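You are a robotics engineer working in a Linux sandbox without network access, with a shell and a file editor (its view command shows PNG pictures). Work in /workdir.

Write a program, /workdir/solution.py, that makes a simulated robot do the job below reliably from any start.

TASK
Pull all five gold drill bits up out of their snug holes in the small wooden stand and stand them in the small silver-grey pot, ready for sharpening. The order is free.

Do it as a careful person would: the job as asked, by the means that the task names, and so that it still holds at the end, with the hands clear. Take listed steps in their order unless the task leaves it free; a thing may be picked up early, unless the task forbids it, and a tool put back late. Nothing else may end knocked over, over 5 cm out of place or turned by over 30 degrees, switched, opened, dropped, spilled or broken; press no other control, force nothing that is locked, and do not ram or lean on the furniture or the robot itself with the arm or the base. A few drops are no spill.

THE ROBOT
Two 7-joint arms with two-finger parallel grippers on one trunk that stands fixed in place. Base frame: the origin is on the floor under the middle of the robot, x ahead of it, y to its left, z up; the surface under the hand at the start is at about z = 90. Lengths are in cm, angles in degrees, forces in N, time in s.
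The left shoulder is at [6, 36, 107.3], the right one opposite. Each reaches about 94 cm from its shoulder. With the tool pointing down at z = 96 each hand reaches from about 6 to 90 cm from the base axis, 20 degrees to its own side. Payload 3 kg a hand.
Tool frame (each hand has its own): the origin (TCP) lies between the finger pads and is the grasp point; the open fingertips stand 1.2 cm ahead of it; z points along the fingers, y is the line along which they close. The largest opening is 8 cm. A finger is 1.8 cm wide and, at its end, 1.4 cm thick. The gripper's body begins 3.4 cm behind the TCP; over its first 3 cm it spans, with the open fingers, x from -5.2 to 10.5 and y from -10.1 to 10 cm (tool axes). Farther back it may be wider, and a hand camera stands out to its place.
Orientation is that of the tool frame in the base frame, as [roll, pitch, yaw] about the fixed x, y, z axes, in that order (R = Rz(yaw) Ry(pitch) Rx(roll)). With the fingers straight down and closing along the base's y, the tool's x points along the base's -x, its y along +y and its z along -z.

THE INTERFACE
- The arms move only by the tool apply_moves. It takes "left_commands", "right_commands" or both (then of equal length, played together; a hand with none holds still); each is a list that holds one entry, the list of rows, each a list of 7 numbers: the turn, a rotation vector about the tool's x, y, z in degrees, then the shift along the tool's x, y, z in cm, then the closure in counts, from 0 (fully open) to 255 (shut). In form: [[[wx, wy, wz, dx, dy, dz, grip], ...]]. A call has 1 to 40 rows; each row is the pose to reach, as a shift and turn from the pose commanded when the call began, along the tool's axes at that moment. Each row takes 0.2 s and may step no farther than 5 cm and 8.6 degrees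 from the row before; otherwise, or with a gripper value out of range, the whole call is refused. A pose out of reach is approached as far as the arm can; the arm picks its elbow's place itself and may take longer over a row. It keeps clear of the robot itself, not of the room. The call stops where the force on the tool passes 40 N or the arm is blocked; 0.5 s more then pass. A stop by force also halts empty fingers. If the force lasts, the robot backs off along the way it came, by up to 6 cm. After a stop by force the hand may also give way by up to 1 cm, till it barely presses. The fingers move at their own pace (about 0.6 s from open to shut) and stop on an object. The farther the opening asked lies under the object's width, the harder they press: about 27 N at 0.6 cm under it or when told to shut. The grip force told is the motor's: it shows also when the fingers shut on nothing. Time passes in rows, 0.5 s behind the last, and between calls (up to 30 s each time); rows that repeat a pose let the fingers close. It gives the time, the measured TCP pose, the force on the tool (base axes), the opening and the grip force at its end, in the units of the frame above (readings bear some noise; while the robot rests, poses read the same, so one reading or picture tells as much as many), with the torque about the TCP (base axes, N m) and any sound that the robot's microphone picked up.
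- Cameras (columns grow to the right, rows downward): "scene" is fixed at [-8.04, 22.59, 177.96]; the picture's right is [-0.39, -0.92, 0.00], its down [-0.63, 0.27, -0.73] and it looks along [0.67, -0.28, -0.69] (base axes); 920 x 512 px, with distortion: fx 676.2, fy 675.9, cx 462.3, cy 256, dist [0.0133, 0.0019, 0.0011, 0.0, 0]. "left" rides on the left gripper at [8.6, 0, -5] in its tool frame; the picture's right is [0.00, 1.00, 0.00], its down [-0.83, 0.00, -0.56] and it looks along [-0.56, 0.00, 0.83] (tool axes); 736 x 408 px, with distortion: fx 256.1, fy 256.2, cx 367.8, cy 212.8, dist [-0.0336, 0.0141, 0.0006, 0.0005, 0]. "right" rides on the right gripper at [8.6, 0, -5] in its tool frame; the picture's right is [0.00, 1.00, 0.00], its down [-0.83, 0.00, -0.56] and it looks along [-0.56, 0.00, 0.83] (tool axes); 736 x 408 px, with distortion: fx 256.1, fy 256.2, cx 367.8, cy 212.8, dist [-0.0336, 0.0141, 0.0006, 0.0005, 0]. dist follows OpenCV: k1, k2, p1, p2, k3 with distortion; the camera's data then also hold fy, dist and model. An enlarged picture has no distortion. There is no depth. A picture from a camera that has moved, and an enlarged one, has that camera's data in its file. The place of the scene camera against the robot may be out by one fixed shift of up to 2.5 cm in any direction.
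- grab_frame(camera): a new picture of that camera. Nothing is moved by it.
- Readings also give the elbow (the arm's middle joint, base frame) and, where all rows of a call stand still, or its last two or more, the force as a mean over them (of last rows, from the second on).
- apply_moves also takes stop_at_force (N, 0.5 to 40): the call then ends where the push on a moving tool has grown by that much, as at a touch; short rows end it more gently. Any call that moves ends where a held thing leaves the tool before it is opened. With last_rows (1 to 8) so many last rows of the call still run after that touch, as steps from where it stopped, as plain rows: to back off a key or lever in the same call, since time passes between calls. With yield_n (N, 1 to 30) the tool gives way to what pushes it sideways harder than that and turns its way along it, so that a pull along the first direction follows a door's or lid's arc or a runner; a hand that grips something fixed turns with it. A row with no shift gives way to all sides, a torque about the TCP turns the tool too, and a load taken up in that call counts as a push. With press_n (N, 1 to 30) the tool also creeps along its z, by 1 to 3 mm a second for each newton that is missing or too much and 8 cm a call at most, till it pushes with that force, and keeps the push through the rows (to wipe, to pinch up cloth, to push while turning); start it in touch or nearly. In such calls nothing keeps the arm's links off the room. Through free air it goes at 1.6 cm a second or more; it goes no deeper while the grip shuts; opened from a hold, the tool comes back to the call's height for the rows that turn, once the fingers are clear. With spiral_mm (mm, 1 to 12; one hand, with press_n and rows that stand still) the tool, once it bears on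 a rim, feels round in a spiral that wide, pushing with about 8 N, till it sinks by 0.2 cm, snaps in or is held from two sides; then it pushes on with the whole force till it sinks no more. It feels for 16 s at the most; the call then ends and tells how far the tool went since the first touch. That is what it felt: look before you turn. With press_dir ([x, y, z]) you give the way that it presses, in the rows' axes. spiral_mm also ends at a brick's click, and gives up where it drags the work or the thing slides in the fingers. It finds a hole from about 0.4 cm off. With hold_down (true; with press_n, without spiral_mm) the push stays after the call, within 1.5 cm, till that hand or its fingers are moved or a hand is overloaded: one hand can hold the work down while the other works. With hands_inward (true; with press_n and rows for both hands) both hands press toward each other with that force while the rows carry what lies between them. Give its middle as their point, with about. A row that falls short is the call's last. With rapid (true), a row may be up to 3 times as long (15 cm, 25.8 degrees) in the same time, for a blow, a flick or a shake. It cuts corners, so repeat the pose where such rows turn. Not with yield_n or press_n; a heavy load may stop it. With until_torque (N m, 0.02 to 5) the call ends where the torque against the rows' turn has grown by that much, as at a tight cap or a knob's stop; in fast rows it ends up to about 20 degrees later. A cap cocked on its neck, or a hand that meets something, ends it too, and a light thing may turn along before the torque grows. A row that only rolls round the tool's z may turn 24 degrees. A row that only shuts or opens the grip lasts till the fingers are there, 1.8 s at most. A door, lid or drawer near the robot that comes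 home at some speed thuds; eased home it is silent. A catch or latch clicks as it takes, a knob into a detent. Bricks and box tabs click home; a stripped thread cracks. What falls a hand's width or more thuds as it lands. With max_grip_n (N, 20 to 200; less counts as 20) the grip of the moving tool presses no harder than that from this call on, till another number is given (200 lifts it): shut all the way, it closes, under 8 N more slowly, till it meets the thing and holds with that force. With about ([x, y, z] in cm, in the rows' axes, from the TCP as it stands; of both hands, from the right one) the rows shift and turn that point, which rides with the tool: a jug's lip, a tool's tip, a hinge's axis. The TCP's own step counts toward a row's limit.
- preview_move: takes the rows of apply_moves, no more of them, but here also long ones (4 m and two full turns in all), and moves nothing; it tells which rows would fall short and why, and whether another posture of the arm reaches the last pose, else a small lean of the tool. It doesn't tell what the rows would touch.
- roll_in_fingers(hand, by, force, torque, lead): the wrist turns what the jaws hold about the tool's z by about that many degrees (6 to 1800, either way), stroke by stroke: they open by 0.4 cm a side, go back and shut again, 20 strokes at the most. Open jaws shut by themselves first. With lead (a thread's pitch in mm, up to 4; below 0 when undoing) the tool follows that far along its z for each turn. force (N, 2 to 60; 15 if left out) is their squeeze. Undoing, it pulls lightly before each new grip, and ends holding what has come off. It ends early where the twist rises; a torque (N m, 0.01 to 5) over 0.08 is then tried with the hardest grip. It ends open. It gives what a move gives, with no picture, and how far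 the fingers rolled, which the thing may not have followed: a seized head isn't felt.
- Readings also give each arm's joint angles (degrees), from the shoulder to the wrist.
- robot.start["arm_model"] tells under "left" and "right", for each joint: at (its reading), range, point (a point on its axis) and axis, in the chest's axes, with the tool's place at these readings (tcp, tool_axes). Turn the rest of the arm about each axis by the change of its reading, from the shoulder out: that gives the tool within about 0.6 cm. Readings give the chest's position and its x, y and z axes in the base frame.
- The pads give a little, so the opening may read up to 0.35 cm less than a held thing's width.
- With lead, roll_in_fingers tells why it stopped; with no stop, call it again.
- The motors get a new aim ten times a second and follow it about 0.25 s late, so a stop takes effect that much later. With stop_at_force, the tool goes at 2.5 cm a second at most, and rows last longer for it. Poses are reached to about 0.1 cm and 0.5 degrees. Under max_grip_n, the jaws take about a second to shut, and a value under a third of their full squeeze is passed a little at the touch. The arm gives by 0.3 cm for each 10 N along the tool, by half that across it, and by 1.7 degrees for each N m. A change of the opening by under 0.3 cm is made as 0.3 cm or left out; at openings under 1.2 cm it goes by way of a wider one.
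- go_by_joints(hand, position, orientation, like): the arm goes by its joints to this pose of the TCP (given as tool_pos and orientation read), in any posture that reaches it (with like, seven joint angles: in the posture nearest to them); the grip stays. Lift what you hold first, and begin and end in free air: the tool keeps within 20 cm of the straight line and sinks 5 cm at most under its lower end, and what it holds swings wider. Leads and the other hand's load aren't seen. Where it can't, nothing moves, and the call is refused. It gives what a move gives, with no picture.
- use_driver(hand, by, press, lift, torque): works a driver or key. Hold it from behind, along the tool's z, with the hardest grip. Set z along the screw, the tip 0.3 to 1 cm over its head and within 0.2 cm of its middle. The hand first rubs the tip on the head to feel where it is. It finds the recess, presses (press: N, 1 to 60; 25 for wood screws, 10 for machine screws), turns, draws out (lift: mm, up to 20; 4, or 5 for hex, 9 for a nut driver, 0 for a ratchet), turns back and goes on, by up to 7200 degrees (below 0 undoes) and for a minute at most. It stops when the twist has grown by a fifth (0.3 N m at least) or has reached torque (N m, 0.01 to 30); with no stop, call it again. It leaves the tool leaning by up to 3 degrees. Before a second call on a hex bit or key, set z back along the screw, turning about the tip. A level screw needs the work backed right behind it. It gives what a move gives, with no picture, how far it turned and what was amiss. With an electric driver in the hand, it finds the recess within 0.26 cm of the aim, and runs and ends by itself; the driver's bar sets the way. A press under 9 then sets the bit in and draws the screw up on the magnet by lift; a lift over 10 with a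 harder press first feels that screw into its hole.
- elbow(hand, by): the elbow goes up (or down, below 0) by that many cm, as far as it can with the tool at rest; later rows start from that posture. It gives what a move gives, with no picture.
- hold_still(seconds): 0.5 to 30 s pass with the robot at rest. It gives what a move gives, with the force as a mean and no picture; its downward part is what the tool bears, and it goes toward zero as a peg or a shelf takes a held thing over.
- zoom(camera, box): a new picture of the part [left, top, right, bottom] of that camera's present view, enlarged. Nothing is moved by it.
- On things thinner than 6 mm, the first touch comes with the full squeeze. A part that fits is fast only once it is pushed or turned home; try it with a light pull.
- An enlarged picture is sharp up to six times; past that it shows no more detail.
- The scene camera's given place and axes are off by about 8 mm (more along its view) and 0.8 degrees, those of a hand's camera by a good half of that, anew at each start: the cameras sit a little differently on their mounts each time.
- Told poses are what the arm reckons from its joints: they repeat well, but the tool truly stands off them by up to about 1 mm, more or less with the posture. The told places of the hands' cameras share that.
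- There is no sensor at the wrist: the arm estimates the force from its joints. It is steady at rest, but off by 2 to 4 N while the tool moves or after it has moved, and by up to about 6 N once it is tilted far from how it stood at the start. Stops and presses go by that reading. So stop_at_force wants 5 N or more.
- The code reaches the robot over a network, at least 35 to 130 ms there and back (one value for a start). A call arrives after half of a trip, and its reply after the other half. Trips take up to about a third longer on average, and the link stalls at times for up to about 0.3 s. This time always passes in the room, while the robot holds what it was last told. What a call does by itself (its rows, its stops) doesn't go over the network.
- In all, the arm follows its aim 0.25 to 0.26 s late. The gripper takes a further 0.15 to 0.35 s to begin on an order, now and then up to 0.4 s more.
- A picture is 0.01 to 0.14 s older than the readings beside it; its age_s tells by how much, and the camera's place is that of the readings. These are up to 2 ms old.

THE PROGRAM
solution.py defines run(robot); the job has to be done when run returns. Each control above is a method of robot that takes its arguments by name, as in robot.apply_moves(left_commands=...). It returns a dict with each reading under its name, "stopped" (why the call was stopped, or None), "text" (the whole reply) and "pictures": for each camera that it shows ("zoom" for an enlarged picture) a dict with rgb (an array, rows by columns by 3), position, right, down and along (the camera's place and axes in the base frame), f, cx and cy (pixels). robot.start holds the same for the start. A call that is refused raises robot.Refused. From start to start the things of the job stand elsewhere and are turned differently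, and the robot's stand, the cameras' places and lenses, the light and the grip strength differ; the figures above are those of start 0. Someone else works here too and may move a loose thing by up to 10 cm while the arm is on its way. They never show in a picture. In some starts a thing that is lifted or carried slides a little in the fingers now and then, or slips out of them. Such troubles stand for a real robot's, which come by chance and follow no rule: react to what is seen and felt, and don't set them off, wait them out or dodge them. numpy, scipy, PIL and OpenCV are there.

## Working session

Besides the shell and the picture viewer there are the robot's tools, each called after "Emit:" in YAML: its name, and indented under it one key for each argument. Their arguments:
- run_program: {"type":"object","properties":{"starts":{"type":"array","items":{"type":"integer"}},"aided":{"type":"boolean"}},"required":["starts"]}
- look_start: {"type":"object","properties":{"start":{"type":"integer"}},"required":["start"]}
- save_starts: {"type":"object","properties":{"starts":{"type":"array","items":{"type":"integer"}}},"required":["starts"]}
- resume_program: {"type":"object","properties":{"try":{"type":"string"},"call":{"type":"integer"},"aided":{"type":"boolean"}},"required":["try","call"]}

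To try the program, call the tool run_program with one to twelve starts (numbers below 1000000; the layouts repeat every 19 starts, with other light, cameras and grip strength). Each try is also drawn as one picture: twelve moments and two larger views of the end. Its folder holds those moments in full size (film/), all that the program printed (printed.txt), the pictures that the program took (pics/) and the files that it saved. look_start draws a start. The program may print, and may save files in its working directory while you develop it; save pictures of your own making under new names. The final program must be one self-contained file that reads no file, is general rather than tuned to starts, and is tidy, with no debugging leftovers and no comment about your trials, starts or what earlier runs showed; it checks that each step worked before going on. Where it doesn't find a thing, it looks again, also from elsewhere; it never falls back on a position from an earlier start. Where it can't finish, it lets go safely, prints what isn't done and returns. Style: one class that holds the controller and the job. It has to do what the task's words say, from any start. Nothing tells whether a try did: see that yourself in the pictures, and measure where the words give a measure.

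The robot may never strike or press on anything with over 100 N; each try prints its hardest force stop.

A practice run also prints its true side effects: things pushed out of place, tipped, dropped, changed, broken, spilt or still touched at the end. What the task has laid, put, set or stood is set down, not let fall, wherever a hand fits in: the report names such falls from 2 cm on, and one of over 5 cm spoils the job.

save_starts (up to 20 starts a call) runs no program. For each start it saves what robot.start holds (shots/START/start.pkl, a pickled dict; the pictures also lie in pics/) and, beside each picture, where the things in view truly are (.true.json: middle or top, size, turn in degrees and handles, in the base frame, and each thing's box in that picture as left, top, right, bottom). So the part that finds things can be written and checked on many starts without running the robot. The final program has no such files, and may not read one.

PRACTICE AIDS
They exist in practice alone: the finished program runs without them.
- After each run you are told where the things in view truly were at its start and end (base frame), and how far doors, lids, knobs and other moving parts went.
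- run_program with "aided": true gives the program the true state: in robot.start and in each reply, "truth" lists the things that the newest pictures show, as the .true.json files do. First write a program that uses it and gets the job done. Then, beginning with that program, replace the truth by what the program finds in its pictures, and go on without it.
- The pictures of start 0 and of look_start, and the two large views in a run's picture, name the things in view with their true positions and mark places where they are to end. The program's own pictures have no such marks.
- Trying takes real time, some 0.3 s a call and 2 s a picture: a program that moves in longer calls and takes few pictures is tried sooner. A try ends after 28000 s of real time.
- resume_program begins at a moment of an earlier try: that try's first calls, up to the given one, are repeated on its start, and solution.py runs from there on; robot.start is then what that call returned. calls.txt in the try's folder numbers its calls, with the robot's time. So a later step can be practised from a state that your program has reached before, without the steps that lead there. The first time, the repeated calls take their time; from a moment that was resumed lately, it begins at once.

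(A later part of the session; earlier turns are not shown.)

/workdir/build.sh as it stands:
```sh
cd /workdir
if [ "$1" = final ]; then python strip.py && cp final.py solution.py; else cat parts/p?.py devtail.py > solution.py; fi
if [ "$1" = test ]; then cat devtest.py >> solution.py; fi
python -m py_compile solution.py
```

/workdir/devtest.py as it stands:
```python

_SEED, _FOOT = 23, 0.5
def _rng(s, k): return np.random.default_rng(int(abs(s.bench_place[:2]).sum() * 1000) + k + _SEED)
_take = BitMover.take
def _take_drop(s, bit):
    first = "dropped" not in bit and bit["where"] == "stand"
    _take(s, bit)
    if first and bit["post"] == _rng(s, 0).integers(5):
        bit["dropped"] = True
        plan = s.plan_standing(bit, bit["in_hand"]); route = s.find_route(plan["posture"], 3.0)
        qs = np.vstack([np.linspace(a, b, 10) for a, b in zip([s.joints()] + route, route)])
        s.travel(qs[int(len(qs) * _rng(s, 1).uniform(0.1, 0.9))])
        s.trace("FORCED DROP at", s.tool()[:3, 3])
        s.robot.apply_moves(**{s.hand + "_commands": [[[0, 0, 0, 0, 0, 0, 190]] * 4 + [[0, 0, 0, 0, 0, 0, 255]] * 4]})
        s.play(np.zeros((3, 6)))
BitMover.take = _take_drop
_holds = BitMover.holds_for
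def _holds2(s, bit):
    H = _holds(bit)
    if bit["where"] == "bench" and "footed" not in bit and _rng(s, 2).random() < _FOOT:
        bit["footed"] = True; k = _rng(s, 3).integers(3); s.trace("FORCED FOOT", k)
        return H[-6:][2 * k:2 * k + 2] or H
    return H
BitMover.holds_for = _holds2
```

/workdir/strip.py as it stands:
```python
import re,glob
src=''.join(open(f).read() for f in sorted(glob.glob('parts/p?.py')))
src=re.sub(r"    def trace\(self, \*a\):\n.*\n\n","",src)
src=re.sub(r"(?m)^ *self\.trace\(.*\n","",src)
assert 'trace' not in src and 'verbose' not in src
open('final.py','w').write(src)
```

```bash
cd /workdir && sh build.sh final && grep -n -i -E "trace|truth|debug|open\(|pickle" solution.py; awk '{ if (length($0) > m) m = length($0) } END { print m, NR }' solution.py; sed -n 1,380p solution.py
```

```text
135 1699
"""Pull five drill bits out of their wooden stand and stand them in the small grey pot.

All work is done in the bench frame, which the cameras tie to the screwed-down stand:
x points to the wall, y along the row of posts toward the small bores, z up from the floor.
Lengths are in cm, angles in radians, poses are 4 x 4 matrices.
"""
from contextlib import suppress
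from itertools import groupby, product

import cv2
import numpy as np
from scipy.ndimage import map_coordinates, maximum_filter
from scipy.optimize import least_squares
from scipy.sparse.csgraph import dijkstra
from scipy.spatial.distance import cdist
from scipy.spatial.transform import Rotation

HANDS = ("left", "right")
UP = np.array([0.0, 0.0, 1.0])
BENCH_TOP = 90.0
BIT_COUNT = 5
SHANK = 0.38  # the share of a bit's length, from its foot, that is dark

# The stand: a plank with a row of bored posts.
PLANK = np.array([-2.5, 2.5, -8.0, 14.0, BENCH_TOP, 90.8])
POSTS = np.arange(-6.0, 13.0, 3.0)
BORES = np.linspace(1.0, 0.4, 7)
POST_RADIUS, POST_TOP = 1.4, 94.8
STAND_MARKS = np.array([[x, y, z] for x in (-1.5, 1.5) for y in (-7, 3, 13) for z in (96, 103)])

# The pot: a thin tapered wall with a bright rim.
RIM_RADIUS, RIM_HEIGHT = 2.9, 98.42
POT_FLOOR, FLOOR_RADIUS, MOUTH_RADIUS = 90.4, 2.2, 2.7

# What is built in round the stand. Boxes are (x0, x1, y0, y1, z0, z1).
BENCH = (-52, 19, -130, 130, 60, BENCH_TOP)
FIXED_BOXES = [
    BENCH, (19, 40, -130, 130, 60, 200),                                     # bench, wall
    (-2.5, 19, -16, 130, 149.5, 200), (4, 19, -6, -4, 141, 150),             # shelf
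    (-41, -3, -40, -18, 90, 93), (-40, -20, -40, -18.4, 107.5, 110),         # drill press
    (-26.6, -23.5, -38, -20, 110, 112.7), (-20, -6, -34, -24, 102, 110),
    (-37, -4, -35.5, -22.5, 134.5, 152), (-37.5, 9, -37, -21, 151, 162),
    (-27, -23, -23, -20, 141, 145), (-41, -36, -31, -27, 141, 147),
    (-39, -21, 22, 40, 90, 91), (-37, -23, 24, 38, 91, 100),                 # buffing machine
    (-38, -35, 25, 37, 105, 112), (-40, -37, 30, 32, 93.5, 97),
    (-50, -40, -5, 3, 90, 91), (-12, 2, 26, 40, 90, 94),                     # low things on the bench
    (-43, 19, 67, 130, 90, 120),                                             # bench grinder
    (-38, 19, -130, -38, 90, 200), (-45, -15, -84, -62, 90, 130),            # all that lies behind the drill press
    tuple(PLANK), (-POST_RADIUS, POST_RADIUS, -7.4, 13.4, 90, POST_TOP)]     # the stand
# Cylinders are (axis, middle, radius, half length).
FIXED_CYLINDERS = [
    (1, (-30, 10, 106), 7.5, 1.25), (1, (-30, 10, 106), 2.6, 1.75),          # buffing machine
    (1, (-30, 31, 106), 0.85, 21), (1, (-30, 31, 106), 6.6, 7.6),
    (1, (-30, 31, 106), 5.3, 9), (1, (-30, 52, 106), 7.5, 1.5),
    (2, (-10.5, -29, 114), 3.1, 21), (2, (2.5, -29, 142), 6.5, 10),          # drill press
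    (2, (-30, -29, 127), 6.8, 8), (2, (-47, 11, 92.4), 2.4, 2.4)]
# Rods are (one end, other end, radius).
FIXED_RODS = [((-23, 30, 94), (17, 23.5, 107), 0.8), ((-30, -29, 113), (-30, -29, 120), 0.5)]

# The distance map has cells of 1 cm and holds distances up to FAR.
MAP_ORIGIN, MAP_SHAPE, FAR = np.array([-105, -110, 70]), (131, 201, 115), 13.0

# By about how much a hand's camera may sit off its given place and axes.
MOUNT_SLACK = np.array([0.5, 0.5, 0.9, 0.012, 0.012, 0.012])

# About how far each joint moves the arm's outer parts for each radian.
LEVERS = np.array([60, 60, 45, 45, 22, 25, 14])

HOPELESS = 25.0     # a plan that costs more is not carried out
CRAMPED = 10.0      # a lying bit that costs more to take is first pushed clear
REGRIP = 15.0       # what it costs to set a bit down and take it anew
MOST_TRIES = 12     # for each bit
TIGHT = 1.2         # with less room than this the hand moves slowly and by feel
CLEAR_HEIGHT = 105  # no loose thing on the bench reaches up to here
LAST_STRETCH = 1.0  # the part of the way down to a lying bit that is made by feel
MOST_SHORT = 4.4    # a bit is never let go with its foot higher over the pot's floor


def unit(v):
    return v / np.maximum(np.linalg.norm(v, axis=-1, keepdims=True), 1e-9)


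def circle(count):
    angle = np.arange(count) * 2 * np.pi / count
    return np.stack([np.cos(angle), np.sin(angle), 0 * angle], 1)


def pose_of(axes, position):
    pose = np.zeros(np.broadcast_shapes(np.shape(axes)[:-2], np.shape(position)[:-1]) + (4, 4))
    pose[..., :3, :3], pose[..., :3, 3], pose[..., 3, 3] = axes, position, 1
    return pose


def turn(vector):
    return Rotation.from_rotvec(vector).as_matrix()


def apply(pose, points):
    """Points (k, 3) carried by one pose, or by each of a stack of poses."""
    return np.asarray(points, float) @ np.swapaxes(pose[..., :3, :3], -1, -2) + pose[..., None, :3, 3]


def shifted(pose, by):
    return pose_of(pose[..., :3, :3], pose[..., :3, 3] + by)


def rod_frame(foot, axis, side):
    """A frame at a rod's foot with z along the rod and y toward the given side."""
    across = unit(np.cross(side, axis))
    return pose_of(np.stack(np.broadcast_arrays(across, np.cross(axis, across), axis), -1), foot)


def rod_distance(points, start, end):
    along = end - start
    share = np.clip(((points - start) * along).sum(-1) / (along * along).sum(-1), 0, 1)
    return np.linalg.norm(points - start - share[..., None] * along, axis=-1)


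def sample(image, pixels, outside=0.0):
    return map_coordinates(image, [pixels[..., 1], pixels[..., 0]], order=1, cval=outside)


def peaks(score, spacing, count):
    """Indices of the highest local maxima of an array."""
    found = np.argwhere(score == maximum_filter(score, spacing))
    return found[np.argsort(-score[tuple(found.T)])[:count]]


def bit_length(diameter):
    return 5.5 + 8 * diameter


class Trouble(Exception):
    """A step did not work out."""


class Refusal(Trouble):
    """The robot did not take a call."""


class Slip(Trouble):
    """The held bit has left the fingers."""


class BitMover:
    """The controller and the job."""

    def __init__(self, robot):
        self.robot = robot
        self.reading = dict(robot.start)
        self.random = np.random.default_rng(1)
        self.bench_place, self.to_bench = np.zeros(4), np.eye(4)
        self.mounts = {name: np.zeros(6) for name in HANDS + ("scene",)}
        self.first_views = {name: self.make_view(name, picture) for name, picture in robot.start["pictures"].items()}
        self.arms = {hand: self.make_arm(hand) for hand in HANDS}
        self.hand = HANDS[0]
        self.grip = {hand: 0 for hand in HANDS}
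        self.trail = []
        self.bits = []
        self.held = None
        self.pot = None
        self.fixed_map = self.room_map = self.map = self.make_fixed_map()

    # ---------------------------------------------------------------- the arms' geometry

    def make_arm(self, hand):
        """Joint axes, limits and a covering of balls, at the arm's start posture in the base frame."""
        start = self.robot.start
        model = start["arm_model"][hand]
        chest = pose_of(np.transpose(start["chest axes"]), start["chest position"])
        axis = unit(np.array(model["axis"]) @ chest[:3, :3].T)
        point = apply(chest, model["point"])
        tool = chest @ pose_of(Rotation.from_matrix(np.transpose(model["tool_axes"])).as_matrix(), model["tcp"])
        side = np.sign(axis[0, 2])
        shoulder, elbow, wrist, flange = point[[0, 3, 4, 6]]
        upper = unit(point[2] - shoulder)
        fore = axis[4] * np.sign(axis[4] @ (wrist - elbow))
        back = -tool[:3, 2]
        balls = [(0, shoulder - k * UP, 7.0) for k in (10, 18, 26)]
        balls += [(1, shoulder + k * axis[1], 6.2) for k in (-7, 0, 7)]
        balls += [(1, shoulder + k * upper, 6.3) for k in (9, 16, 23)]
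        balls += [(2, (shoulder + 25 * upper + elbow) / 2 + k * axis[3], 5.5) for k in (-3, 3)]
        balls += [(3, elbow + k * axis[3], r) for k, r in ((-6, 6.4), (0, 5.8), (6, 6.4))]
        balls += [(3, (wrist - 31.4 * fore + elbow) / 2 + k * axis[3], 5.5) for k in (-3, 3)]
        balls += [(3, wrist - k * fore, 6.0) for k in (29.4, 25.4)]
        balls += [(4, wrist - a * fore + side * b * axis[5], r) for a, b, r in (
            (22, 0, 6), (18, 3, 5.5), (14, 6.5, 4.3), (10.5, 8, 4), (7, 8.5, 4.3), (3.5, 8, 5), (0, 7.5, 5.7), (0, 4, 5.7))]
        balls += [(5, wrist, 5.4), (5, (wrist + flange + 10.7 * back) / 2, 5.2)]
        balls += [(5, flange + k * back, 5.0) for k in (9.7, 14.2)]
        link, centre, radius = map(np.array, zip(*balls))
        return dict(axis=axis, point=point, zero=np.radians(model["at"]), limits=np.radians(model["range"]),
                    camera=np.linalg.inv(self.tool(hand)) @ self.first_views[hand]["pose"],
                    tool=tool, side=side, link=link, centre=np.c_[centre, np.ones(len(link))], radius=radius)

    def hand_balls(self, opening, hand=None):
        """Balls (x, y, z, radius) in the tool frame that cover the gripper; the first twelve are the fingers."""
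        balls = []
        for side in (-1, 1):
            balls += [(x, side * (opening / 2 + 0.72), z, 0.75) for x in (-0.35, 0.35) for z in (0.55, -0.1)]
            balls += [(0, side * (opening / 2 + 1.5), -1.5, 1.05), (0, side * (opening / 2 + 1.7), -2.8, 1.15)]
        balls += [(x, y, -4.3, 0.85) for x in (-1, 1) for y in np.linspace(-9.4, 9.4, 13)]
        balls += [(0, y, z, r) for z, r in ((-6, 2.2), (-8.7, 2.7)) for y in np.linspace(r - 10.5, 10.5 - r, 7)]
        balls += [(x, y, z, 1.2) for x in (-1.1, 1.1) for y in (-9.2, 9.2) for z in (-6, -8, -10)]
        balls += [(-4.25, y, z, 1.45) for y in (-0.7, 0.7) for z in (-5.7, -7.5)]
        balls += [(x, 0, 0.4 * x - 10.7, 0.85) for x in (3.5, 5, 6.5)] + [(9.4, 0, -6.8, 2.1)]
        balls += [(x, y, -13.6, 2.5) for x in (-1.3, 1.3) for y in (4.5, 7)] + [(0, 0, -13.8, 4.9), (0, -8, -11.8, 2.6)]
        return np.array(balls) * [1, -self.arms[hand or self.hand]["side"], 1, 1]

    def tool_balls(self):
        """The gripper as it is now, with the bit that it holds."""
        balls = self.hand_balls(self.opening())
        if self.held:
            line = np.linspace(*self.held["in_hand"], 14)
            balls = np.vstack([balls, np.c_[line, np.full(len(line), 0.6)]])
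        return balls

    def other_hand(self):
        return HANDS[self.hand == "left"]

    def shoulder(self, hand):
        return apply(self.to_bench, self.arms[hand]["point"])[0]

    def joints(self, hand=None):
        return np.radians(self.reading[(hand or self.hand) + "_joint angles"])

    def tool(self, hand=None):
        hand = hand or self.hand
        axes = Rotation.from_euler("xyz", self.reading[hand + "_orientation"], degrees=True).as_matrix()
        return self.to_bench @ pose_of(axes, self.reading[hand + "_tool_pos"])

    def chain(self, postures, hand=None):
        """For each posture, how its seven links have moved, and the tool's pose."""
        arm = self.arms[hand or self.hand]
        frame, links = self.to_bench, []
        for axis, point, angle in zip(arm["axis"], arm["point"], (np.atleast_2d(postures) - arm["zero"]).T):
            axes = turn(angle[:, None] * axis)
            frame = frame @ pose_of(axes, point - axes @ point)
            links.append(frame)
        return np.stack(links, 1), frame @ arm["tool"]

    def solve(self, postures, goals, rounds=30):
        """Damped least-squares inverse kinematics: postures that keep off the limits, and which of them arrived."""
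        arm = self.arms[self.hand]
        low, high = arm["limits"].T + [[0.2], [-0.2]]
        for _ in range(rounds):
            links, tools = self.chain(postures)
            axes = np.einsum("nkij,kj->nki", links[..., :3, :3], arm["axis"])
            points = np.einsum("nkij,kj->nki", links[..., :3, :3], arm["point"]) + links[..., :3, 3]
            twist = Rotation.from_matrix(goals[..., :3, :3] @ tools[:, :3, :3].transpose(0, 2, 1)).as_rotvec()
            error = np.hstack([(goals[..., :3, 3] - tools[:, :3, 3]) / 30, twist])
            jacobian = np.concatenate([np.cross(axes, tools[:, None, :3, 3] - points) / 30, axes], 2)
            gram = jacobian.transpose(0, 2, 1) @ jacobian + 0.002 * np.eye(6)
            step = (jacobian @ np.linalg.solve(gram, error[..., None]))[..., 0]
            postures = np.clip(postures + step / np.maximum(1, abs(step).max(1, keepdims=True) / 0.4), low, high)
        return postures, abs(error).max(1) < 0.003

    def link_balls(self, links, hand=None):
        arm = self.arms[hand or self.hand]
        return np.einsum("nkij,kj->nki", links[:, arm["link"], :3], arm["centre"])

    # ---------------------------------------------------------------- free room

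    @staticmethod
    def stamp(grid, low, high, distance):
        """Enter a solid that lies between two corners, given its distance function, into a map."""
        first = np.clip(np.floor(low - FAR - MAP_ORIGIN), 0, MAP_SHAPE).astype(int)
        last = np.clip(np.ceil(high + FAR + 1 - MAP_ORIGIN), 0, MAP_SHAPE).astype(int)
        window = tuple(map(slice, first, last))
        if (last > first).all():
            points = np.stack(np.mgrid[window], -1).astype(np.float32) + MAP_ORIGIN.astype(np.float32)
            grid[window] = np.minimum(grid[window], distance(points))

    @staticmethod
    def overshoot(excess):
        return np.linalg.norm(np.maximum(excess, 0), axis=-1) + np.minimum(excess.max(-1), 0)

    def stamp_box(self, grid, box):
        low, high = np.array(box[::2], float), np.array(box[1::2], float)
        self.stamp(grid, low, high, lambda p: self.overshoot(np.maximum(low - p, p - high)))

    def stamp_cylinder(self, grid, axis, middle, radius, half):
        reach = np.where(np.arange(3) == axis, half, radius)

        def distance(points):
            offset = points - middle
            radial = np.linalg.norm(np.delete(offset, axis, -1), axis=-1)
            return self.overshoot(np.stack([abs(offset[..., axis]) - half, radial - radius], -1))
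        self.stamp(grid, middle - reach, middle + reach, distance)

    def stamp_rod(self, grid, start, end, radius):
        start, end = np.array(start, float), np.array(end, float) + 1e-3
        self.stamp(grid, np.minimum(start, end) - radius, np.maximum(start, end) + radius,
                   lambda p: rod_distance(p, start, end) - radius)

    def make_fixed_map(self):
        grid = np.full(MAP_SHAPE, FAR, np.float32)
        for box in FIXED_BOXES:
            self.stamp_box(grid, box)
        for cylinder in FIXED_CYLINDERS:
            self.stamp_cylinder(grid, *cylinder)
        for rod in FIXED_RODS:
            self.stamp_rod(grid, *rod)
        return grid

    def map_robot(self):
        """Add the trunk and the resting arm to what is built in."""
        other = self.other_hand()
        self.room_map = self.fixed_map.copy()
        self.stamp_rod(self.room_map, *apply(self.to_bench, [[-8, 0, 60], [-8, 0, 190]]), 7)
        links, tools = self.chain(self.joints(other), other)
        centres = np.vstack([self.link_balls(links, other)[0],
                             apply(tools[0], [[0, 0, -2], [0, -7, -7], [0, 0, -9], [0, 7, -7], [8, 0, -7]])])
        for centre, radius in zip(centres, np.r_[self.arms[other]["radius"] + 3, 8, 8, 9, 8, 7]):
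            self.stamp_rod(self.room_map, centre, centre, radius)
        self.map_things()

    def map_contact(self):
        """The arm has been blocked: grow the solid that lies nearest to its links up to them."""
        arm = self.arms[self.hand]
        ways = unit(self.random.normal(size=(200, 1, 3)))
        skin = (self.link_balls(self.chain(self.joints())[0]) + arm["radius"][:, None] * ways)[:, arm["link"] > 1].reshape(-1, 3)
        gaps = self.distance(skin, self.fixed_map)
        if gaps.min() < 3:
            self.stamp_rod(self.fixed_map, skin[gaps.argmin()], skin[gaps.argmin()], 0.3)
            self.map_robot()

    def map_things(self, without=()):
        """Add the pot and the bits, as far as they are known."""
        self.map = self.room_map.copy()
        if self.pot is None:
            self.map_pot_anywhere()
        else:
            self.stamp_cylinder(self.map, 2, np.r_[self.pot, 94.25], 3.0, 4.25)
        for bit in self.bits:
            if bit["ends"] is not None and not any(bit is other for other in without):
                self.stamp_rod(self.map, *bit["ends"], bit["diameter"] / 2)

    def pot_top(self):
        return max([RIM_HEIGHT] + [bit["ends"][:, 2].max() for bit in self.bits_in("pot")])

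    def map_pot_anywhere(self):
        """While the pot's place is in doubt, keep the whole bench free up to its height."""
        self.stamp_box(self.map, (*BENCH[:5], self.pot_top()))

    def distance(self, points, grid=None):
        cells = np.moveaxis(points - MAP_ORIGIN, -1, 0)
        return map_coordinates(self.map if grid is None else grid, cells, order=1, mode="nearest")

    def ball_room(self, tools, balls, grid=None):
        return (self.distance(apply(tools, balls[:, :3]), grid) - balls[:, 3]).min(-1)

    def arm_room(self, links, tools):
        """The least gap of the arm's links to the room, and of the hand to its own arm."""
        arm = self.arms[self.hand]
        centres = self.link_balls(links)
        gap = (self.distance(centres) - arm["radius"])[:, arm["link"] > 1].min(1) - 0.7
        corners = apply(tools, [[9.4, 0, -6.8], [0, -8.5, -9], [0, 8.5, -9], [0, 0, 0], [0, 0, 10]])
        inner = arm["link"] < 5
        apart = np.linalg.norm(corners[:, :, None] - centres[:, None, inner], axis=-1) - arm["radius"][inner] - 3.5
        return np.minimum(gap, 3 * apart.min((1, 2)))

    def room_and_height(self, postures, balls):
        """For each posture the least gap of arm and hand, and the height of the hand's lowest point."""
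        links, tools = self.chain(postures)
        return np.minimum(self.arm_room(links, tools), self.ball_room(tools, balls)), self.lowest(tools, balls)

    @staticmethod
    def lowest(tools, balls):
        return (apply(tools, balls[:, :3])[..., 2] - balls[:, 3]).min(-1)

    # ---------------------------------------------------------------- pictures

    @staticmethod
    def make_view(camera, picture):
        rgb = cv2.GaussianBlur(np.asarray(picture["rgb"], np.float32)[..., :3], (0, 0), 0.8)
        red, green, blue = np.moveaxis(rgb, -1, 0)
        warmth = np.minimum((red - blue) / (red + blue + 12), 1.8 * (green - blue) / (green + blue + 12))
        axes = np.transpose([picture["right"], picture["down"], picture["along"]])
        lens = picture.get("dist")
        return dict(camera=camera, pose=pose_of(Rotation.from_matrix(axes).as_matrix(), picture["position"]),
```

```bash
cd /workdir && sed -n 380,760p solution.py
```

```text
        return dict(camera=camera, pose=pose_of(Rotation.from_matrix(axes).as_matrix(), picture["position"]),
                    focus=np.array([picture["f"], picture.get("fy", picture["f"])]),
                    centre=np.array([picture["cx"], picture["cy"]]), lens=np.zeros(5) if lens is None else lens,
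                    size=np.array(red.shape[::-1]), warmth=warmth, wood=(red - 0.7 * blue) / 400,
                    light=np.log(rgb.mean(-1) + 10))

    def snap(self, camera=None):
        camera = camera or self.hand
        view = self.make_view(camera, self.robot.grab_frame(camera=camera)["pictures"][camera])
        balls = self.tool_balls()
        view["own"] = np.c_[apply(self.tool(), balls[:, :3]), balls[:, 3]][balls[:, 2] > -3]
        view["sees"] = lambda points, tool=self.tool(): self.in_sight(tool[None], points, balls)[0]
        return view

    def camera_pose(self, view):
        mount = self.mounts[view["camera"]]
        return self.to_bench @ view["pose"] @ pose_of(turn(mount[3:]), mount[:3])

    def project(self, view, points, pose=None):
        """Pixels of points; those behind the camera land far outside the picture."""
        pose = self.camera_pose(view) if pose is None else pose
        local = (points - pose[..., None, :3, 3]) @ pose[..., :3, :3]
        x, y = np.moveaxis(np.clip(local[..., :2] / np.maximum(local[..., 2:], 1e-3), -3, 3), -1, 0)
        k1, k2, p1, p2, k3 = view["lens"]
        r2 = np.minimum(x * x + y * y, 3.5)
        gain = 1 + r2 * (k1 + r2 * (k2 + r2 * k3))
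        bent = np.stack([x * gain + 2 * p1 * x * y + p2 * (r2 + 2 * x * x),
                         y * gain + 2 * p2 * x * y + p1 * (r2 + 2 * y * y)], -1)
        return view["centre"] + view["focus"] * bent

    @staticmethod
    def level_grid(xs, ys, height):
        return np.stack(np.meshgrid(xs, ys, [height], indexing="ij"), -1)[:, :, 0]

    def plan_view(self, view, layer, xs, ys, height, outside):
        """A layer of the picture as seen from above on a level plane, indexed [x, y]."""
        return sample(layer, self.project(view, self.level_grid(xs, ys, height)), outside)

    # ---------------------------------------------------------------- finding the stand

    @staticmethod
    def stand_edges(eye):
        """Points on the stand's edges as seen from an eye, and the edges' directions."""
        ring = circle(24)
        points, directions = [], []
        for y in POSTS:
            points.append([0, y, POST_TOP] + POST_RADIUS * ring)
            directions.append(np.cross(UP, ring))
            bearing = np.arctan2(eye[1] - y, eye[0])
            spread = np.arccos(min(1, POST_RADIUS / np.hypot(eye[1] - y, eye[0])))
            for angle in (bearing - spread, bearing + spread):
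                foot = np.array([POST_RADIUS * np.cos(angle), y + POST_RADIUS * np.sin(angle), 0])
                points.append(foot + np.linspace(PLANK[5] + 0.6, POST_TOP - 0.4, 6)[:, None] * UP)
                directions.append([UP] * 6)
        corners = PLANK[[[0, 2], [1, 2], [1, 3], [0, 3]]]
        for side, count in enumerate((10, 30, 10, 30)):
            for z in PLANK[4:]:
                start, end = np.r_[corners[side - 4], z], np.r_[corners[side - 3], z]
                points.append(start + (end - start) * np.linspace(0.08, 0.92, count)[:, None])
                directions.append([unit(end - start)] * count)
        return np.vstack(points), np.vstack(directions)

    def outline(self, view, solids, scale=1):
        """A mask of convex solids, each given by its corners."""
        mask = np.zeros(view["size"][::-1] * scale, np.uint8)
        for solid in solids:
            pixels = np.round((self.project(view, solid) + 0.5) * scale - 0.5).astype(np.int32)
            cv2.fillConvexPoly(mask, cv2.convexHull(pixels), 1)
        return mask

    @staticmethod
    def drum(middle, radius, heights):
        return np.vstack([np.r_[middle, z] + radius * circle(24) for z in heights])

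    def find_stand_edges(self, view, reach):
        """Where the stand's outline really runs, searched across the expected outline."""
        points, directions = self.stand_edges(self.camera_pose(view)[:3, 3])
        pixels = self.project(view, points)
        normals = unit(self.project(view, points + 0.01 * directions) - pixels)[:, ::-1] * [1, -1]
        cuts = np.linspace(PLANK[2], PLANK[3], 7)
        solids = [self.drum((0, y), POST_RADIUS, (PLANK[5], POST_TOP)) for y in POSTS]
        solids += [np.array([[x, y, z] for x in PLANK[:2] for y in pair for z in PLANK[4:]]) for pair in zip(cuts, cuts[1:])]
        body = self.outline(view, solids, 3)
        bits = self.outline(view, [self.drum((0, y), 0.8, (POST_TOP, 104.5)) for y in POSTS[:BIT_COUNT]])

        def inside(offset):
            return sample(body, (pixels + offset * normals + 0.5) * 3 - 0.5) > 0
        normals[inside(1.2) & ~inside(-1.2)] *= -1
        usable = inside(-0.8) & inside(-3) & ~inside(0.8) & ~inside(4) & (sample(bits, pixels + 2 * normals) == 0)
        usable &= ((pixels > reach + 3) & (pixels < view["size"] - reach - 4)).all(1)
        offsets = np.arange(-reach, reach + 0.01, 0.25)
        across = pixels[:, None] + offsets[:, None] * normals[:, None]
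        drop = sample(view["wood"], across - normals[:, None]) - sample(view["wood"], across + normals[:, None])
        best = drop.argmax(1)
        usable &= (drop.max(1) > 0.012) & (best > 0) & (best < len(offsets) - 1)
        return points[usable], (pixels + (offsets[best, None] - 0.35) * normals)[usable], normals[usable]

    def set_bench(self, place, along_row=0):
        axes = turn(place[3] * UP)
        self.bench_place = place + along_row * np.r_[axes[:, 1], 0]
        self.to_bench = np.linalg.inv(pose_of(axes, self.bench_place[:3]))

    def fit_stand(self, views, reaches, with_mount=True):
        """Fit the bench frame, and how the hand's camera sits on its mount, to the stand's outline.

        Returns how many edge points agree in each view.
        """
        cameras = [self.hand] * with_mount
        slack = np.tile(MOUNT_SLACK, len(cameras))

        def misses(values):
            self.set_bench(values[:4])
            self.mounts.update(zip(cameras, values[4:].reshape(-1, 6)))
            return [((self.project(view, points) - pixels) * normals).sum(1)
                    for view, (points, pixels, normals) in zip(views, edges)]

        values = np.concatenate([self.bench_place] + [self.mounts[name] for name in cameras])
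        for reach in reaches:
            edges = [self.find_stand_edges(view, reach) for view in views]
            values = least_squares(lambda v: np.concatenate(misses(v) + [v[4:] / slack, v[2:3] / 0.005]), values,
                                   loss="soft_l1", f_scale=0.5, x_scale="jac", max_nfev=15).x
            agreeing = [int((abs(miss) < 0.7).sum()) for miss in misses(values)]
        return agreeing

    def refit_stand(self, views):
        """Fit the stand from its present place and, since its posts look alike, from places up and down the row."""
        place, fits = self.bench_place, []
        for shift in (0, -1.5, 1.5, -3, 3):
            self.set_bench(place, shift)
            self.mounts[self.hand] = np.zeros(6)
            fits.append((self.fit_stand(views, (14, 9, 6, 4, 3)), self.bench_place, self.mounts[self.hand]))
            if min(fits[-1][0]) >= 55:
                break
        agreeing, place, self.mounts[self.hand] = max(fits, key=lambda fit: sum(fit[0]))
        self.set_bench(place)
        return agreeing

    def stand_guesses(self, view):
        """Places (x, y, 0, heading) in the base frame where a short strip of wood lies on a dull ground."""
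        self.set_bench(np.zeros(4))
        xs, ys = np.arange(0, 130, 0.5), np.arange(-120, 120, 0.5)
        wood = self.plan_view(view, np.clip((view["warmth"] - 0.2) / 0.15, 0, 1), xs, ys, 92.8, 0.3)
        x, y = np.mgrid[-17:17.1:0.5, -17:17.1:0.5]
        headings = np.radians(np.arange(0, 180, 5))
        scores = []
        for heading in headings:
            across, along = abs(x * np.cos(heading) + y * np.sin(heading)), abs(y * np.cos(heading) - x * np.sin(heading))
            core = (across < 1.8) & (along < 10.5)
            ground = (across < 7) & (along < 16) & ((across > 4.5) | (along > 13))
            ends = (across < 2) & (along > 12.5) & (along < 16)
            kernel = core / core.sum() - 0.6 * ground / ground.sum() - 0.4 * ends / ends.sum()
            scores.append(cv2.filter2D(wood, -1, kernel.astype(np.float32)))
        score, turned = np.max(scores, 0), np.argmax(scores, 0)
        guesses = []
        for i, j in peaks(score, 17, 4):
            middle, heading = np.array([xs[i], ys[j], 0]), headings[turned[i, j]]
            heading += np.pi * (middle @ turn(heading * UP)[:, 0] < 0)
            if score[i, j] > 0.4:
                guesses.append(np.r_[middle - POSTS.mean() * turn(heading * UP)[:, 1], heading])
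        return guesses

    def contrast_along(self, view, layer, starts, ends, diameter):
        """By how much a rod along each line stands out from its left and its right in a layer of the picture."""
        points = np.linspace(starts, ends, 16, axis=-2)
        aside = unit(np.cross(points - self.camera_pose(view)[:3, 3], (ends - starts)[..., None, :]))
        within, beside = (np.array([sample(view[layer], self.project(view, points + k * aside)) for k in (-offset, offset)])
                          for offset in (0.2 * diameter, diameter / 2 + 0.45))
        return within.mean(0) - beside

    def post_scores(self, view):
        """How plainly gold shows over each post, from 0 to 1."""
        feet = np.outer(POSTS, [0, 1, 0]) + PLANK[5] * UP
        contrast = self.contrast_along(view, "warmth", feet + 6.5 * UP, feet + np.outer(bit_length(BORES) - 0.3, UP), 0.7)
        return np.clip(contrast.mean(0) / 0.2, 0, 1).mean(-1)

    def stand_contrast(self, view):
        """Near 1 where the whole stand shows as wood and the bench round it does not."""
        posts = np.outer(POSTS, [0, 1, 0])
        body = self.outline(view, [self.drum(post[:2], POST_RADIUS, (BENCH_TOP, POST_TOP)) for post in posts])
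        near, far = (self.outline(view, [np.vstack([self.drum(post[:2], r, (BENCH_TOP, POST_TOP)) for post in posts])])
                     for r in (3.0, 5.5))
        wood = view["warmth"] > 0.25
        shown = (sample(wood, self.project(view, posts + 93.5 * UP)) > 0).mean()
        return shown * max(0, wood[body > 0].sum() / (body.sum() + 1) - 2 * wood[far > near].sum() / ((far > near).sum() + 1))

    def spot_stand(self, views, within=np.inf):
        """Set the bench frame, within so far of where it is, from the view that shows the stand best. Returns whether any does."""
        before = self.bench_place
        best, place, found = 12, before, False
        for view in views:
            guesses = [guess for guess in self.stand_guesses(view) if np.linalg.norm(guess[:2] - before[:2]) < within]
            for guess, shift in product(guesses, (0, -1.5, 1.5)):
                self.set_bench(guess, shift)
                agreeing = self.fit_stand([view], (10, 6, 4, 3), with_mount=False)[0]
                gold = np.sort(self.post_scores(view))[-BIT_COUNT:].mean()
                quality = agreeing * self.stand_contrast(view) * (0.02 + gold ** 1.5)
                if quality > best:
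                    best, place, found = quality, self.bench_place, True
        self.set_bench(place)
        return found

    # ---------------------------------------------------------------- finding the pot

    @staticmethod
    def rim(middle, count=12):
        return np.r_[middle, RIM_HEIGHT + 0.1] + RIM_RADIUS * circle(count)

    @staticmethod
    def rim_score(inner, rim, outer):
        """Near 1 for a rim that is brighter than the pot's inside, and either brighter than the bench or seen against glare."""
        plain = 0.6 * np.clip((rim - inner) / 0.25, -1, 1) + 0.4 * np.clip((rim - outer) / 0.15, -0.5, 1)
        return np.maximum(plain, np.clip((np.minimum(rim - inner, outer - rim) - 0.05) / 0.2, -1, 0.8))

    def pot_guesses(self, view, low=(-56, -36), high=(19, 44)):
        """Places, with scores, where a bright grey ring of the rim's size shows at the rim's height."""
        cell, pad = 0.16, 24
        xs, ys = (np.arange(a - pad * cell, b + pad * cell, cell) for a, b in zip(low, high))
        light = self.plan_view(view, view["light"], xs, ys, RIM_HEIGHT, np.nan)
        grey = np.nan_to_num(self.plan_view(view, view["warmth"], xs, ys, RIM_HEIGHT, np.nan), nan=1) < 0.22

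        def at(plan, offset):
            i, j = pad + np.round(offset[:2] / cell).astype(int)
            return plan[i:i + len(xs) - 2 * pad, j:j + len(ys) - 2 * pad]
        score = 0
        for way in circle(28):
            ring = (at(light, way * (RIM_RADIUS + k)) for k in (-0.5, 0, 0.5))
            score = score + np.nan_to_num(self.rim_score(*ring)) * at(grey, way * RIM_RADIUS) / 28
        return [(score[i, j], np.array([xs[i + pad], ys[j + pad]])) for i, j in peaks(score, 15, 3)]

    def fit_pot(self, views, guess):
        """The rim's middle fitted to the views, and the share of the rim that agrees with it."""
        ways = circle(60)
        for reach in (0.5, 0.3, 0.2):
            found = []
            for view in views:
                across = np.r_[guess, RIM_HEIGHT] + ways[:, None] * (RIM_RADIUS + np.linspace(-reach, reach, 31))[:, None]
                inner, rim, outer = (sample(view["light"], self.project(view, across + k * ways[:, None]), np.nan)
                                     for k in (-0.3, 0, 0.3))
                ridge = np.nan_to_num(np.maximum(2 * (rim - np.maximum(inner, outer)), 0.2 * (outer - inner)))
                points = across[np.arange(len(ways)), ridge.argmax(1)]
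                found.append(points[(ridge.max(1) > 0.12) & (sample(view["warmth"], self.project(view, points)) < 0.22), :2])
            found = np.vstack(found)
            if len(found) < 8:
                return guess, 0
            fit = least_squares(lambda m: np.linalg.norm(found - m, axis=1) - RIM_RADIUS, guess, loss="cauchy", f_scale=0.06)
            guess = fit.x
        return guess, (abs(fit.fun) < 0.11).sum() / len(ways) / len(views)

    def shows_rim(self, view, middle):
        """Whether a rim at that place would be seen from above and mostly unhidden."""
        rim = self.rim(middle, 36)
        return unit(self.camera_pose(view)[:3, 3] - rim.mean(0))[2] > 0.5 and view["sees"](rim).mean() > 0.5

    def rim_match(self, view, guess):
        """The rim's middle fitted near a guess, and how well the part that is in sight looks like the rim."""
        middle, share = self.fit_pot([view], guess)
        seen = view["sees"](self.rim(middle, 36))
        if seen.mean() < 0.35:
            return middle, 0
        inner, rim, outer = (self.project(view, np.r_[middle, RIM_HEIGHT] + circle(36)[seen] * (RIM_RADIUS + k))
                             for k in (-0.45, 0, 0.45))
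        score = self.rim_score(*(sample(view["light"], pixels) for pixels in (inner, rim, outer)))
        grey = np.maximum(sample(view["warmth"], inner), sample(view["warmth"], rim)) < 0.22
        uncovered = max(grey.mean(), 0.6)
        return middle, (score * grey).mean() / uncovered + 0.5 * min(1, share / seen.mean() / uncovered)

    def pot_in(self, view, near):
        """The pot's place, if this view of the working hand shows its rim near the given place."""
        fits = [self.rim_match(view, guess) for guess in (near, self.pot_guesses(view, near - 5, near + 5)[0][1])]
        fits = [(middle, match) for middle, match in fits if match > (0.52 if np.linalg.norm(middle - near) < 0.8 else 0.85)]
        return max(fits, key=lambda fit: fit[1])[0] if fits else None

    # ---------------------------------------------------------------- finding bits

    def stray_warmth(self, view, xs, ys):
        """The picture's warmth as a plan of the bench, left out where the fingers or anything known is in the way."""
        mouth = self.outline(view, [np.vstack([self.drum(self.pot, RIM_RADIUS, (RIM_HEIGHT,)), self.drum(self.pot, 4.0, (103,))])])
        warmth = np.where((mouth > 0) | self.discs(view, view["own"]), np.nan, view["warmth"].clip(0, 0.6))
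        plan = self.plan_view(view, warmth, xs, ys, BENCH_TOP + 0.4, np.nan)
        cells = self.level_grid(xs, ys, BENCH_TOP + 0.4)
        rays = self.camera_pose(view)[:3, 3] - cells
        for height in np.arange(0.7, rays[0, 0, 2] - 4, 0.7):
            plan[self.distance(cells + height * rays / rays[..., 2:]) < 0.5] = np.nan
        return plan

    def streak_guesses(self, view, bit):
        """Scores and ends of gold streaks on the bench that are as long as the bit's fluted part."""
        cell, half = 0.25, (1 - SHANK) * bit["length"] / 2
        xs, ys = np.arange(-55, 21, cell), np.arange(-38, 48, cell)
        x, y = np.mgrid[-5:5.01:cell, -5:5.01:cell]
        ways = circle(36)[:18]
        plan = self.stray_warmth(view, xs, ys)
        layers = np.nan_to_num(plan), np.float32(np.isfinite(plan))

        def contrast(way):
            along, across = x * way[0] + y * way[1], y * way[0] - x * way[1]
            bands = [np.float32((abs(along) < half) & (abs(across - k) < 0.25)) for k in (0, -1.1, 1.1)]
            sums = [[cv2.filter2D(layer, -1, band / band.sum()) for layer in layers] for band in bands]
            middle, left, right = (total / np.maximum(share, 0.05) for total, share in sums)
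            return (middle - np.maximum(left, right)) * sums[0][1] * np.clip(sums[1][1] + sums[2][1] - 0.2, 0, 1)

        scores = [contrast(way) for way in ways]
        score, turned = np.max(scores, 0), np.argmax(scores, 0)
        return [(score[i, j], [xs[i], ys[j], BENCH_TOP + 0.4] + np.outer([-half, half], ways[turned[i, j]]))
                for i, j in peaks(score, 21, 3) if score[i, j] > 0.1]

    def part_shown(self, view, layer, bit, ends, first, last, scale):
        """For each pair of foot and tip, how plainly a stretch of the bit stands out in a layer of the picture."""
        starts, stops = (ends[:, 0] + share * (ends[:, 1] - ends[:, 0]) for share in (first, last))
        return np.tanh(self.contrast_along(view, layer, starts, stops, bit["diameter"]) / scale).min(0).clip(-0.2, 1).mean(-1)

    def fit_loose(self, views, bit, streak):
        """Foot and tip of a loose bit that the first view shows as that streak, and how well the views agree."""
        length, diameter = bit["length"], bit["diameter"]
        parts = ((1, "warmth", SHANK, 1, 0.35), (0.4, "light", 0, SHANK, -0.5),
                 (-0.1, "warmth", 1, 1.1, 0.35), (-0.1, "warmth", SHANK - 0.1, SHANK, 0.35))

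        def ends_of(flutes):
            axes = unit(flutes[:, 1] - flutes[:, 0])
            return flutes.mean(1)[:, None] + np.array([[-1 - SHANK], [1 - SHANK]]) / 2 * length * axes[:, None]

        def worth(ends):
            total = sum(weight * self.part_shown(view, layer, bit, ends, *stretch)
                        for view in views for weight, layer, *stretch in parts)
            gaps = self.distance(np.linspace(ends[:, 0], ends[:, 1], 12, axis=1)) - diameter / 2
            floating = np.sort(abs(gaps).reshape(-1, 2, 6).min(2), 1)
            upright = np.linalg.norm((ends[:, 1] - ends[:, 0])[:, :2], axis=1) < 1.5
            unrest = 0.2 * floating[:, 0] + 0.3 * np.minimum(floating[:, 1], 0.6) * ~upright
            return total / len(views) - unrest - 0.3 * np.maximum(-gaps - 0.1, 0).max(1)

        rays = self.camera_pose(views[0])[:3, 3] - streak
        heights = np.mgrid[0:11:0.4, 0:11:0.4].reshape(2, -1, 1).swapaxes(0, 1)
        flutes = streak + heights * rays / rays[:, 2:]
        flutes = np.vstack([flutes, flutes[:, ::-1]])
        for spread in np.geomspace(0.7, 0.05, 10):
            best = np.repeat(flutes[np.argsort(-worth(ends_of(flutes)))[:40]], 20, 0)
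            noise = 0.6 * self.random.normal(size=best.shape)
            noise += 2 * self.random.normal(size=(len(best), 1, 1)) * unit(best[:, 1:] - best[:, :1])
            flutes = best + spread * noise * (np.arange(len(best)) % 20 > 0)[:, None, None]
            flutes[1::20] = flutes[1::20, ::-1].copy()
        ends = ends_of(flutes)[[worth(ends_of(flutes)).argmax()]]
        gold = np.sort([self.part_shown(view, "warmth", bit, ends, SHANK, 1, 0.2)[0] for view in views])
        return ends[0], min(gold[-2], worth(ends)[0])

    def fit_held(self, view, bit):
        """Foot and tip, in the tool frame, of a bit that may have slid and swung between the pads.

        A bit that runs under the camera hardly shows its swing, so there the last estimate counts for more.
        """
        foot, tip = bit["in_hand"]
        swing, depth, x = np.mgrid[-1.6:1.61:0.05, -0.2:bit["length"] + 0.2:0.25, -0.9:1:0.45].reshape(3, -1)
        slant = np.arctan2(*(foot - tip)[::2]) + swing
        axes, pinches = np.c_[np.sin(slant), 0 * x, np.cos(slant)], np.c_[x, 0 * x, np.full(len(x), 0.8)]
        options = pinches[:, None] + np.c_[bit["length"] - depth, -depth][..., None] * axes[:, None]
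        options = options[options[..., 2].min(1) > -3.4]
        ends = apply(self.tool(), options.reshape(-1, 3)).reshape(-1, 2, 3)
        worth = -(18 if max(foot[0], tip[0]) > 4 else 6) * np.linalg.norm(options - bit["in_hand"], axis=2).mean(1)
        for layer, first, last, scale in (("warmth", SHANK, 1, 0.3), ("light", 0, SHANK, -0.35)):
            stretch = ends[:, :1] + [[first], [last]] * (ends[:, 1:] - ends[:, :1])
            rows = self.project(view, stretch)[..., 1].clip(0, view["size"][1])
            worth += (self.part_shown(view, layer, bit, ends, first, last, scale) - 0.4) * np.ptp(rows, axis=1)
        return options[worth.argmax()]

    def discs(self, view, balls):
        """A mask of balls (x, y, z, radius)."""
        pose = self.camera_pose(view)
        depth = (balls[:, :3] - pose[:3, 3]) @ pose[:3, 2]
        balls, depth = balls[depth > 2], depth[depth > 2]
        mask = np.zeros(view["size"][::-1], np.uint8)
        for (x, y), size in zip(self.project(view, balls[:, :3]), 1.1 * view["focus"][0] * balls[:, 3] / depth):
            cv2.circle(mask, (int(x), int(y)), int(size) + 1, 1, -1)
        return mask > 0

    def gold_evidence(self, view):
        """Above zero where gold shows that nothing known accounts for, below zero where there is none."""
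        evidence = np.clip((view["warmth"] - 0.15) / 0.2, 0, 1) - 0.45
        skin = np.argwhere(abs(self.fixed_map[45:127, 60:170, 21:46] + 0.3) < 0.55) + MAP_ORIGIN + [45, 60, 21]
        known = [skin] + [np.linspace(*bit["ends"], 20) for bit in self.bits if bit["where"] == "stand"]
        known = np.vstack(known + [[[x, y, 90.4] for x in np.arange(-2, 2.1) for y in np.arange(-7.5, 14)]])
        evidence[self.discs(view, np.c_[known, np.full(len(known), 0.85)]) & (evidence > 0)] = 0
        evidence[self.discs(view, view["own"])] = 0
```

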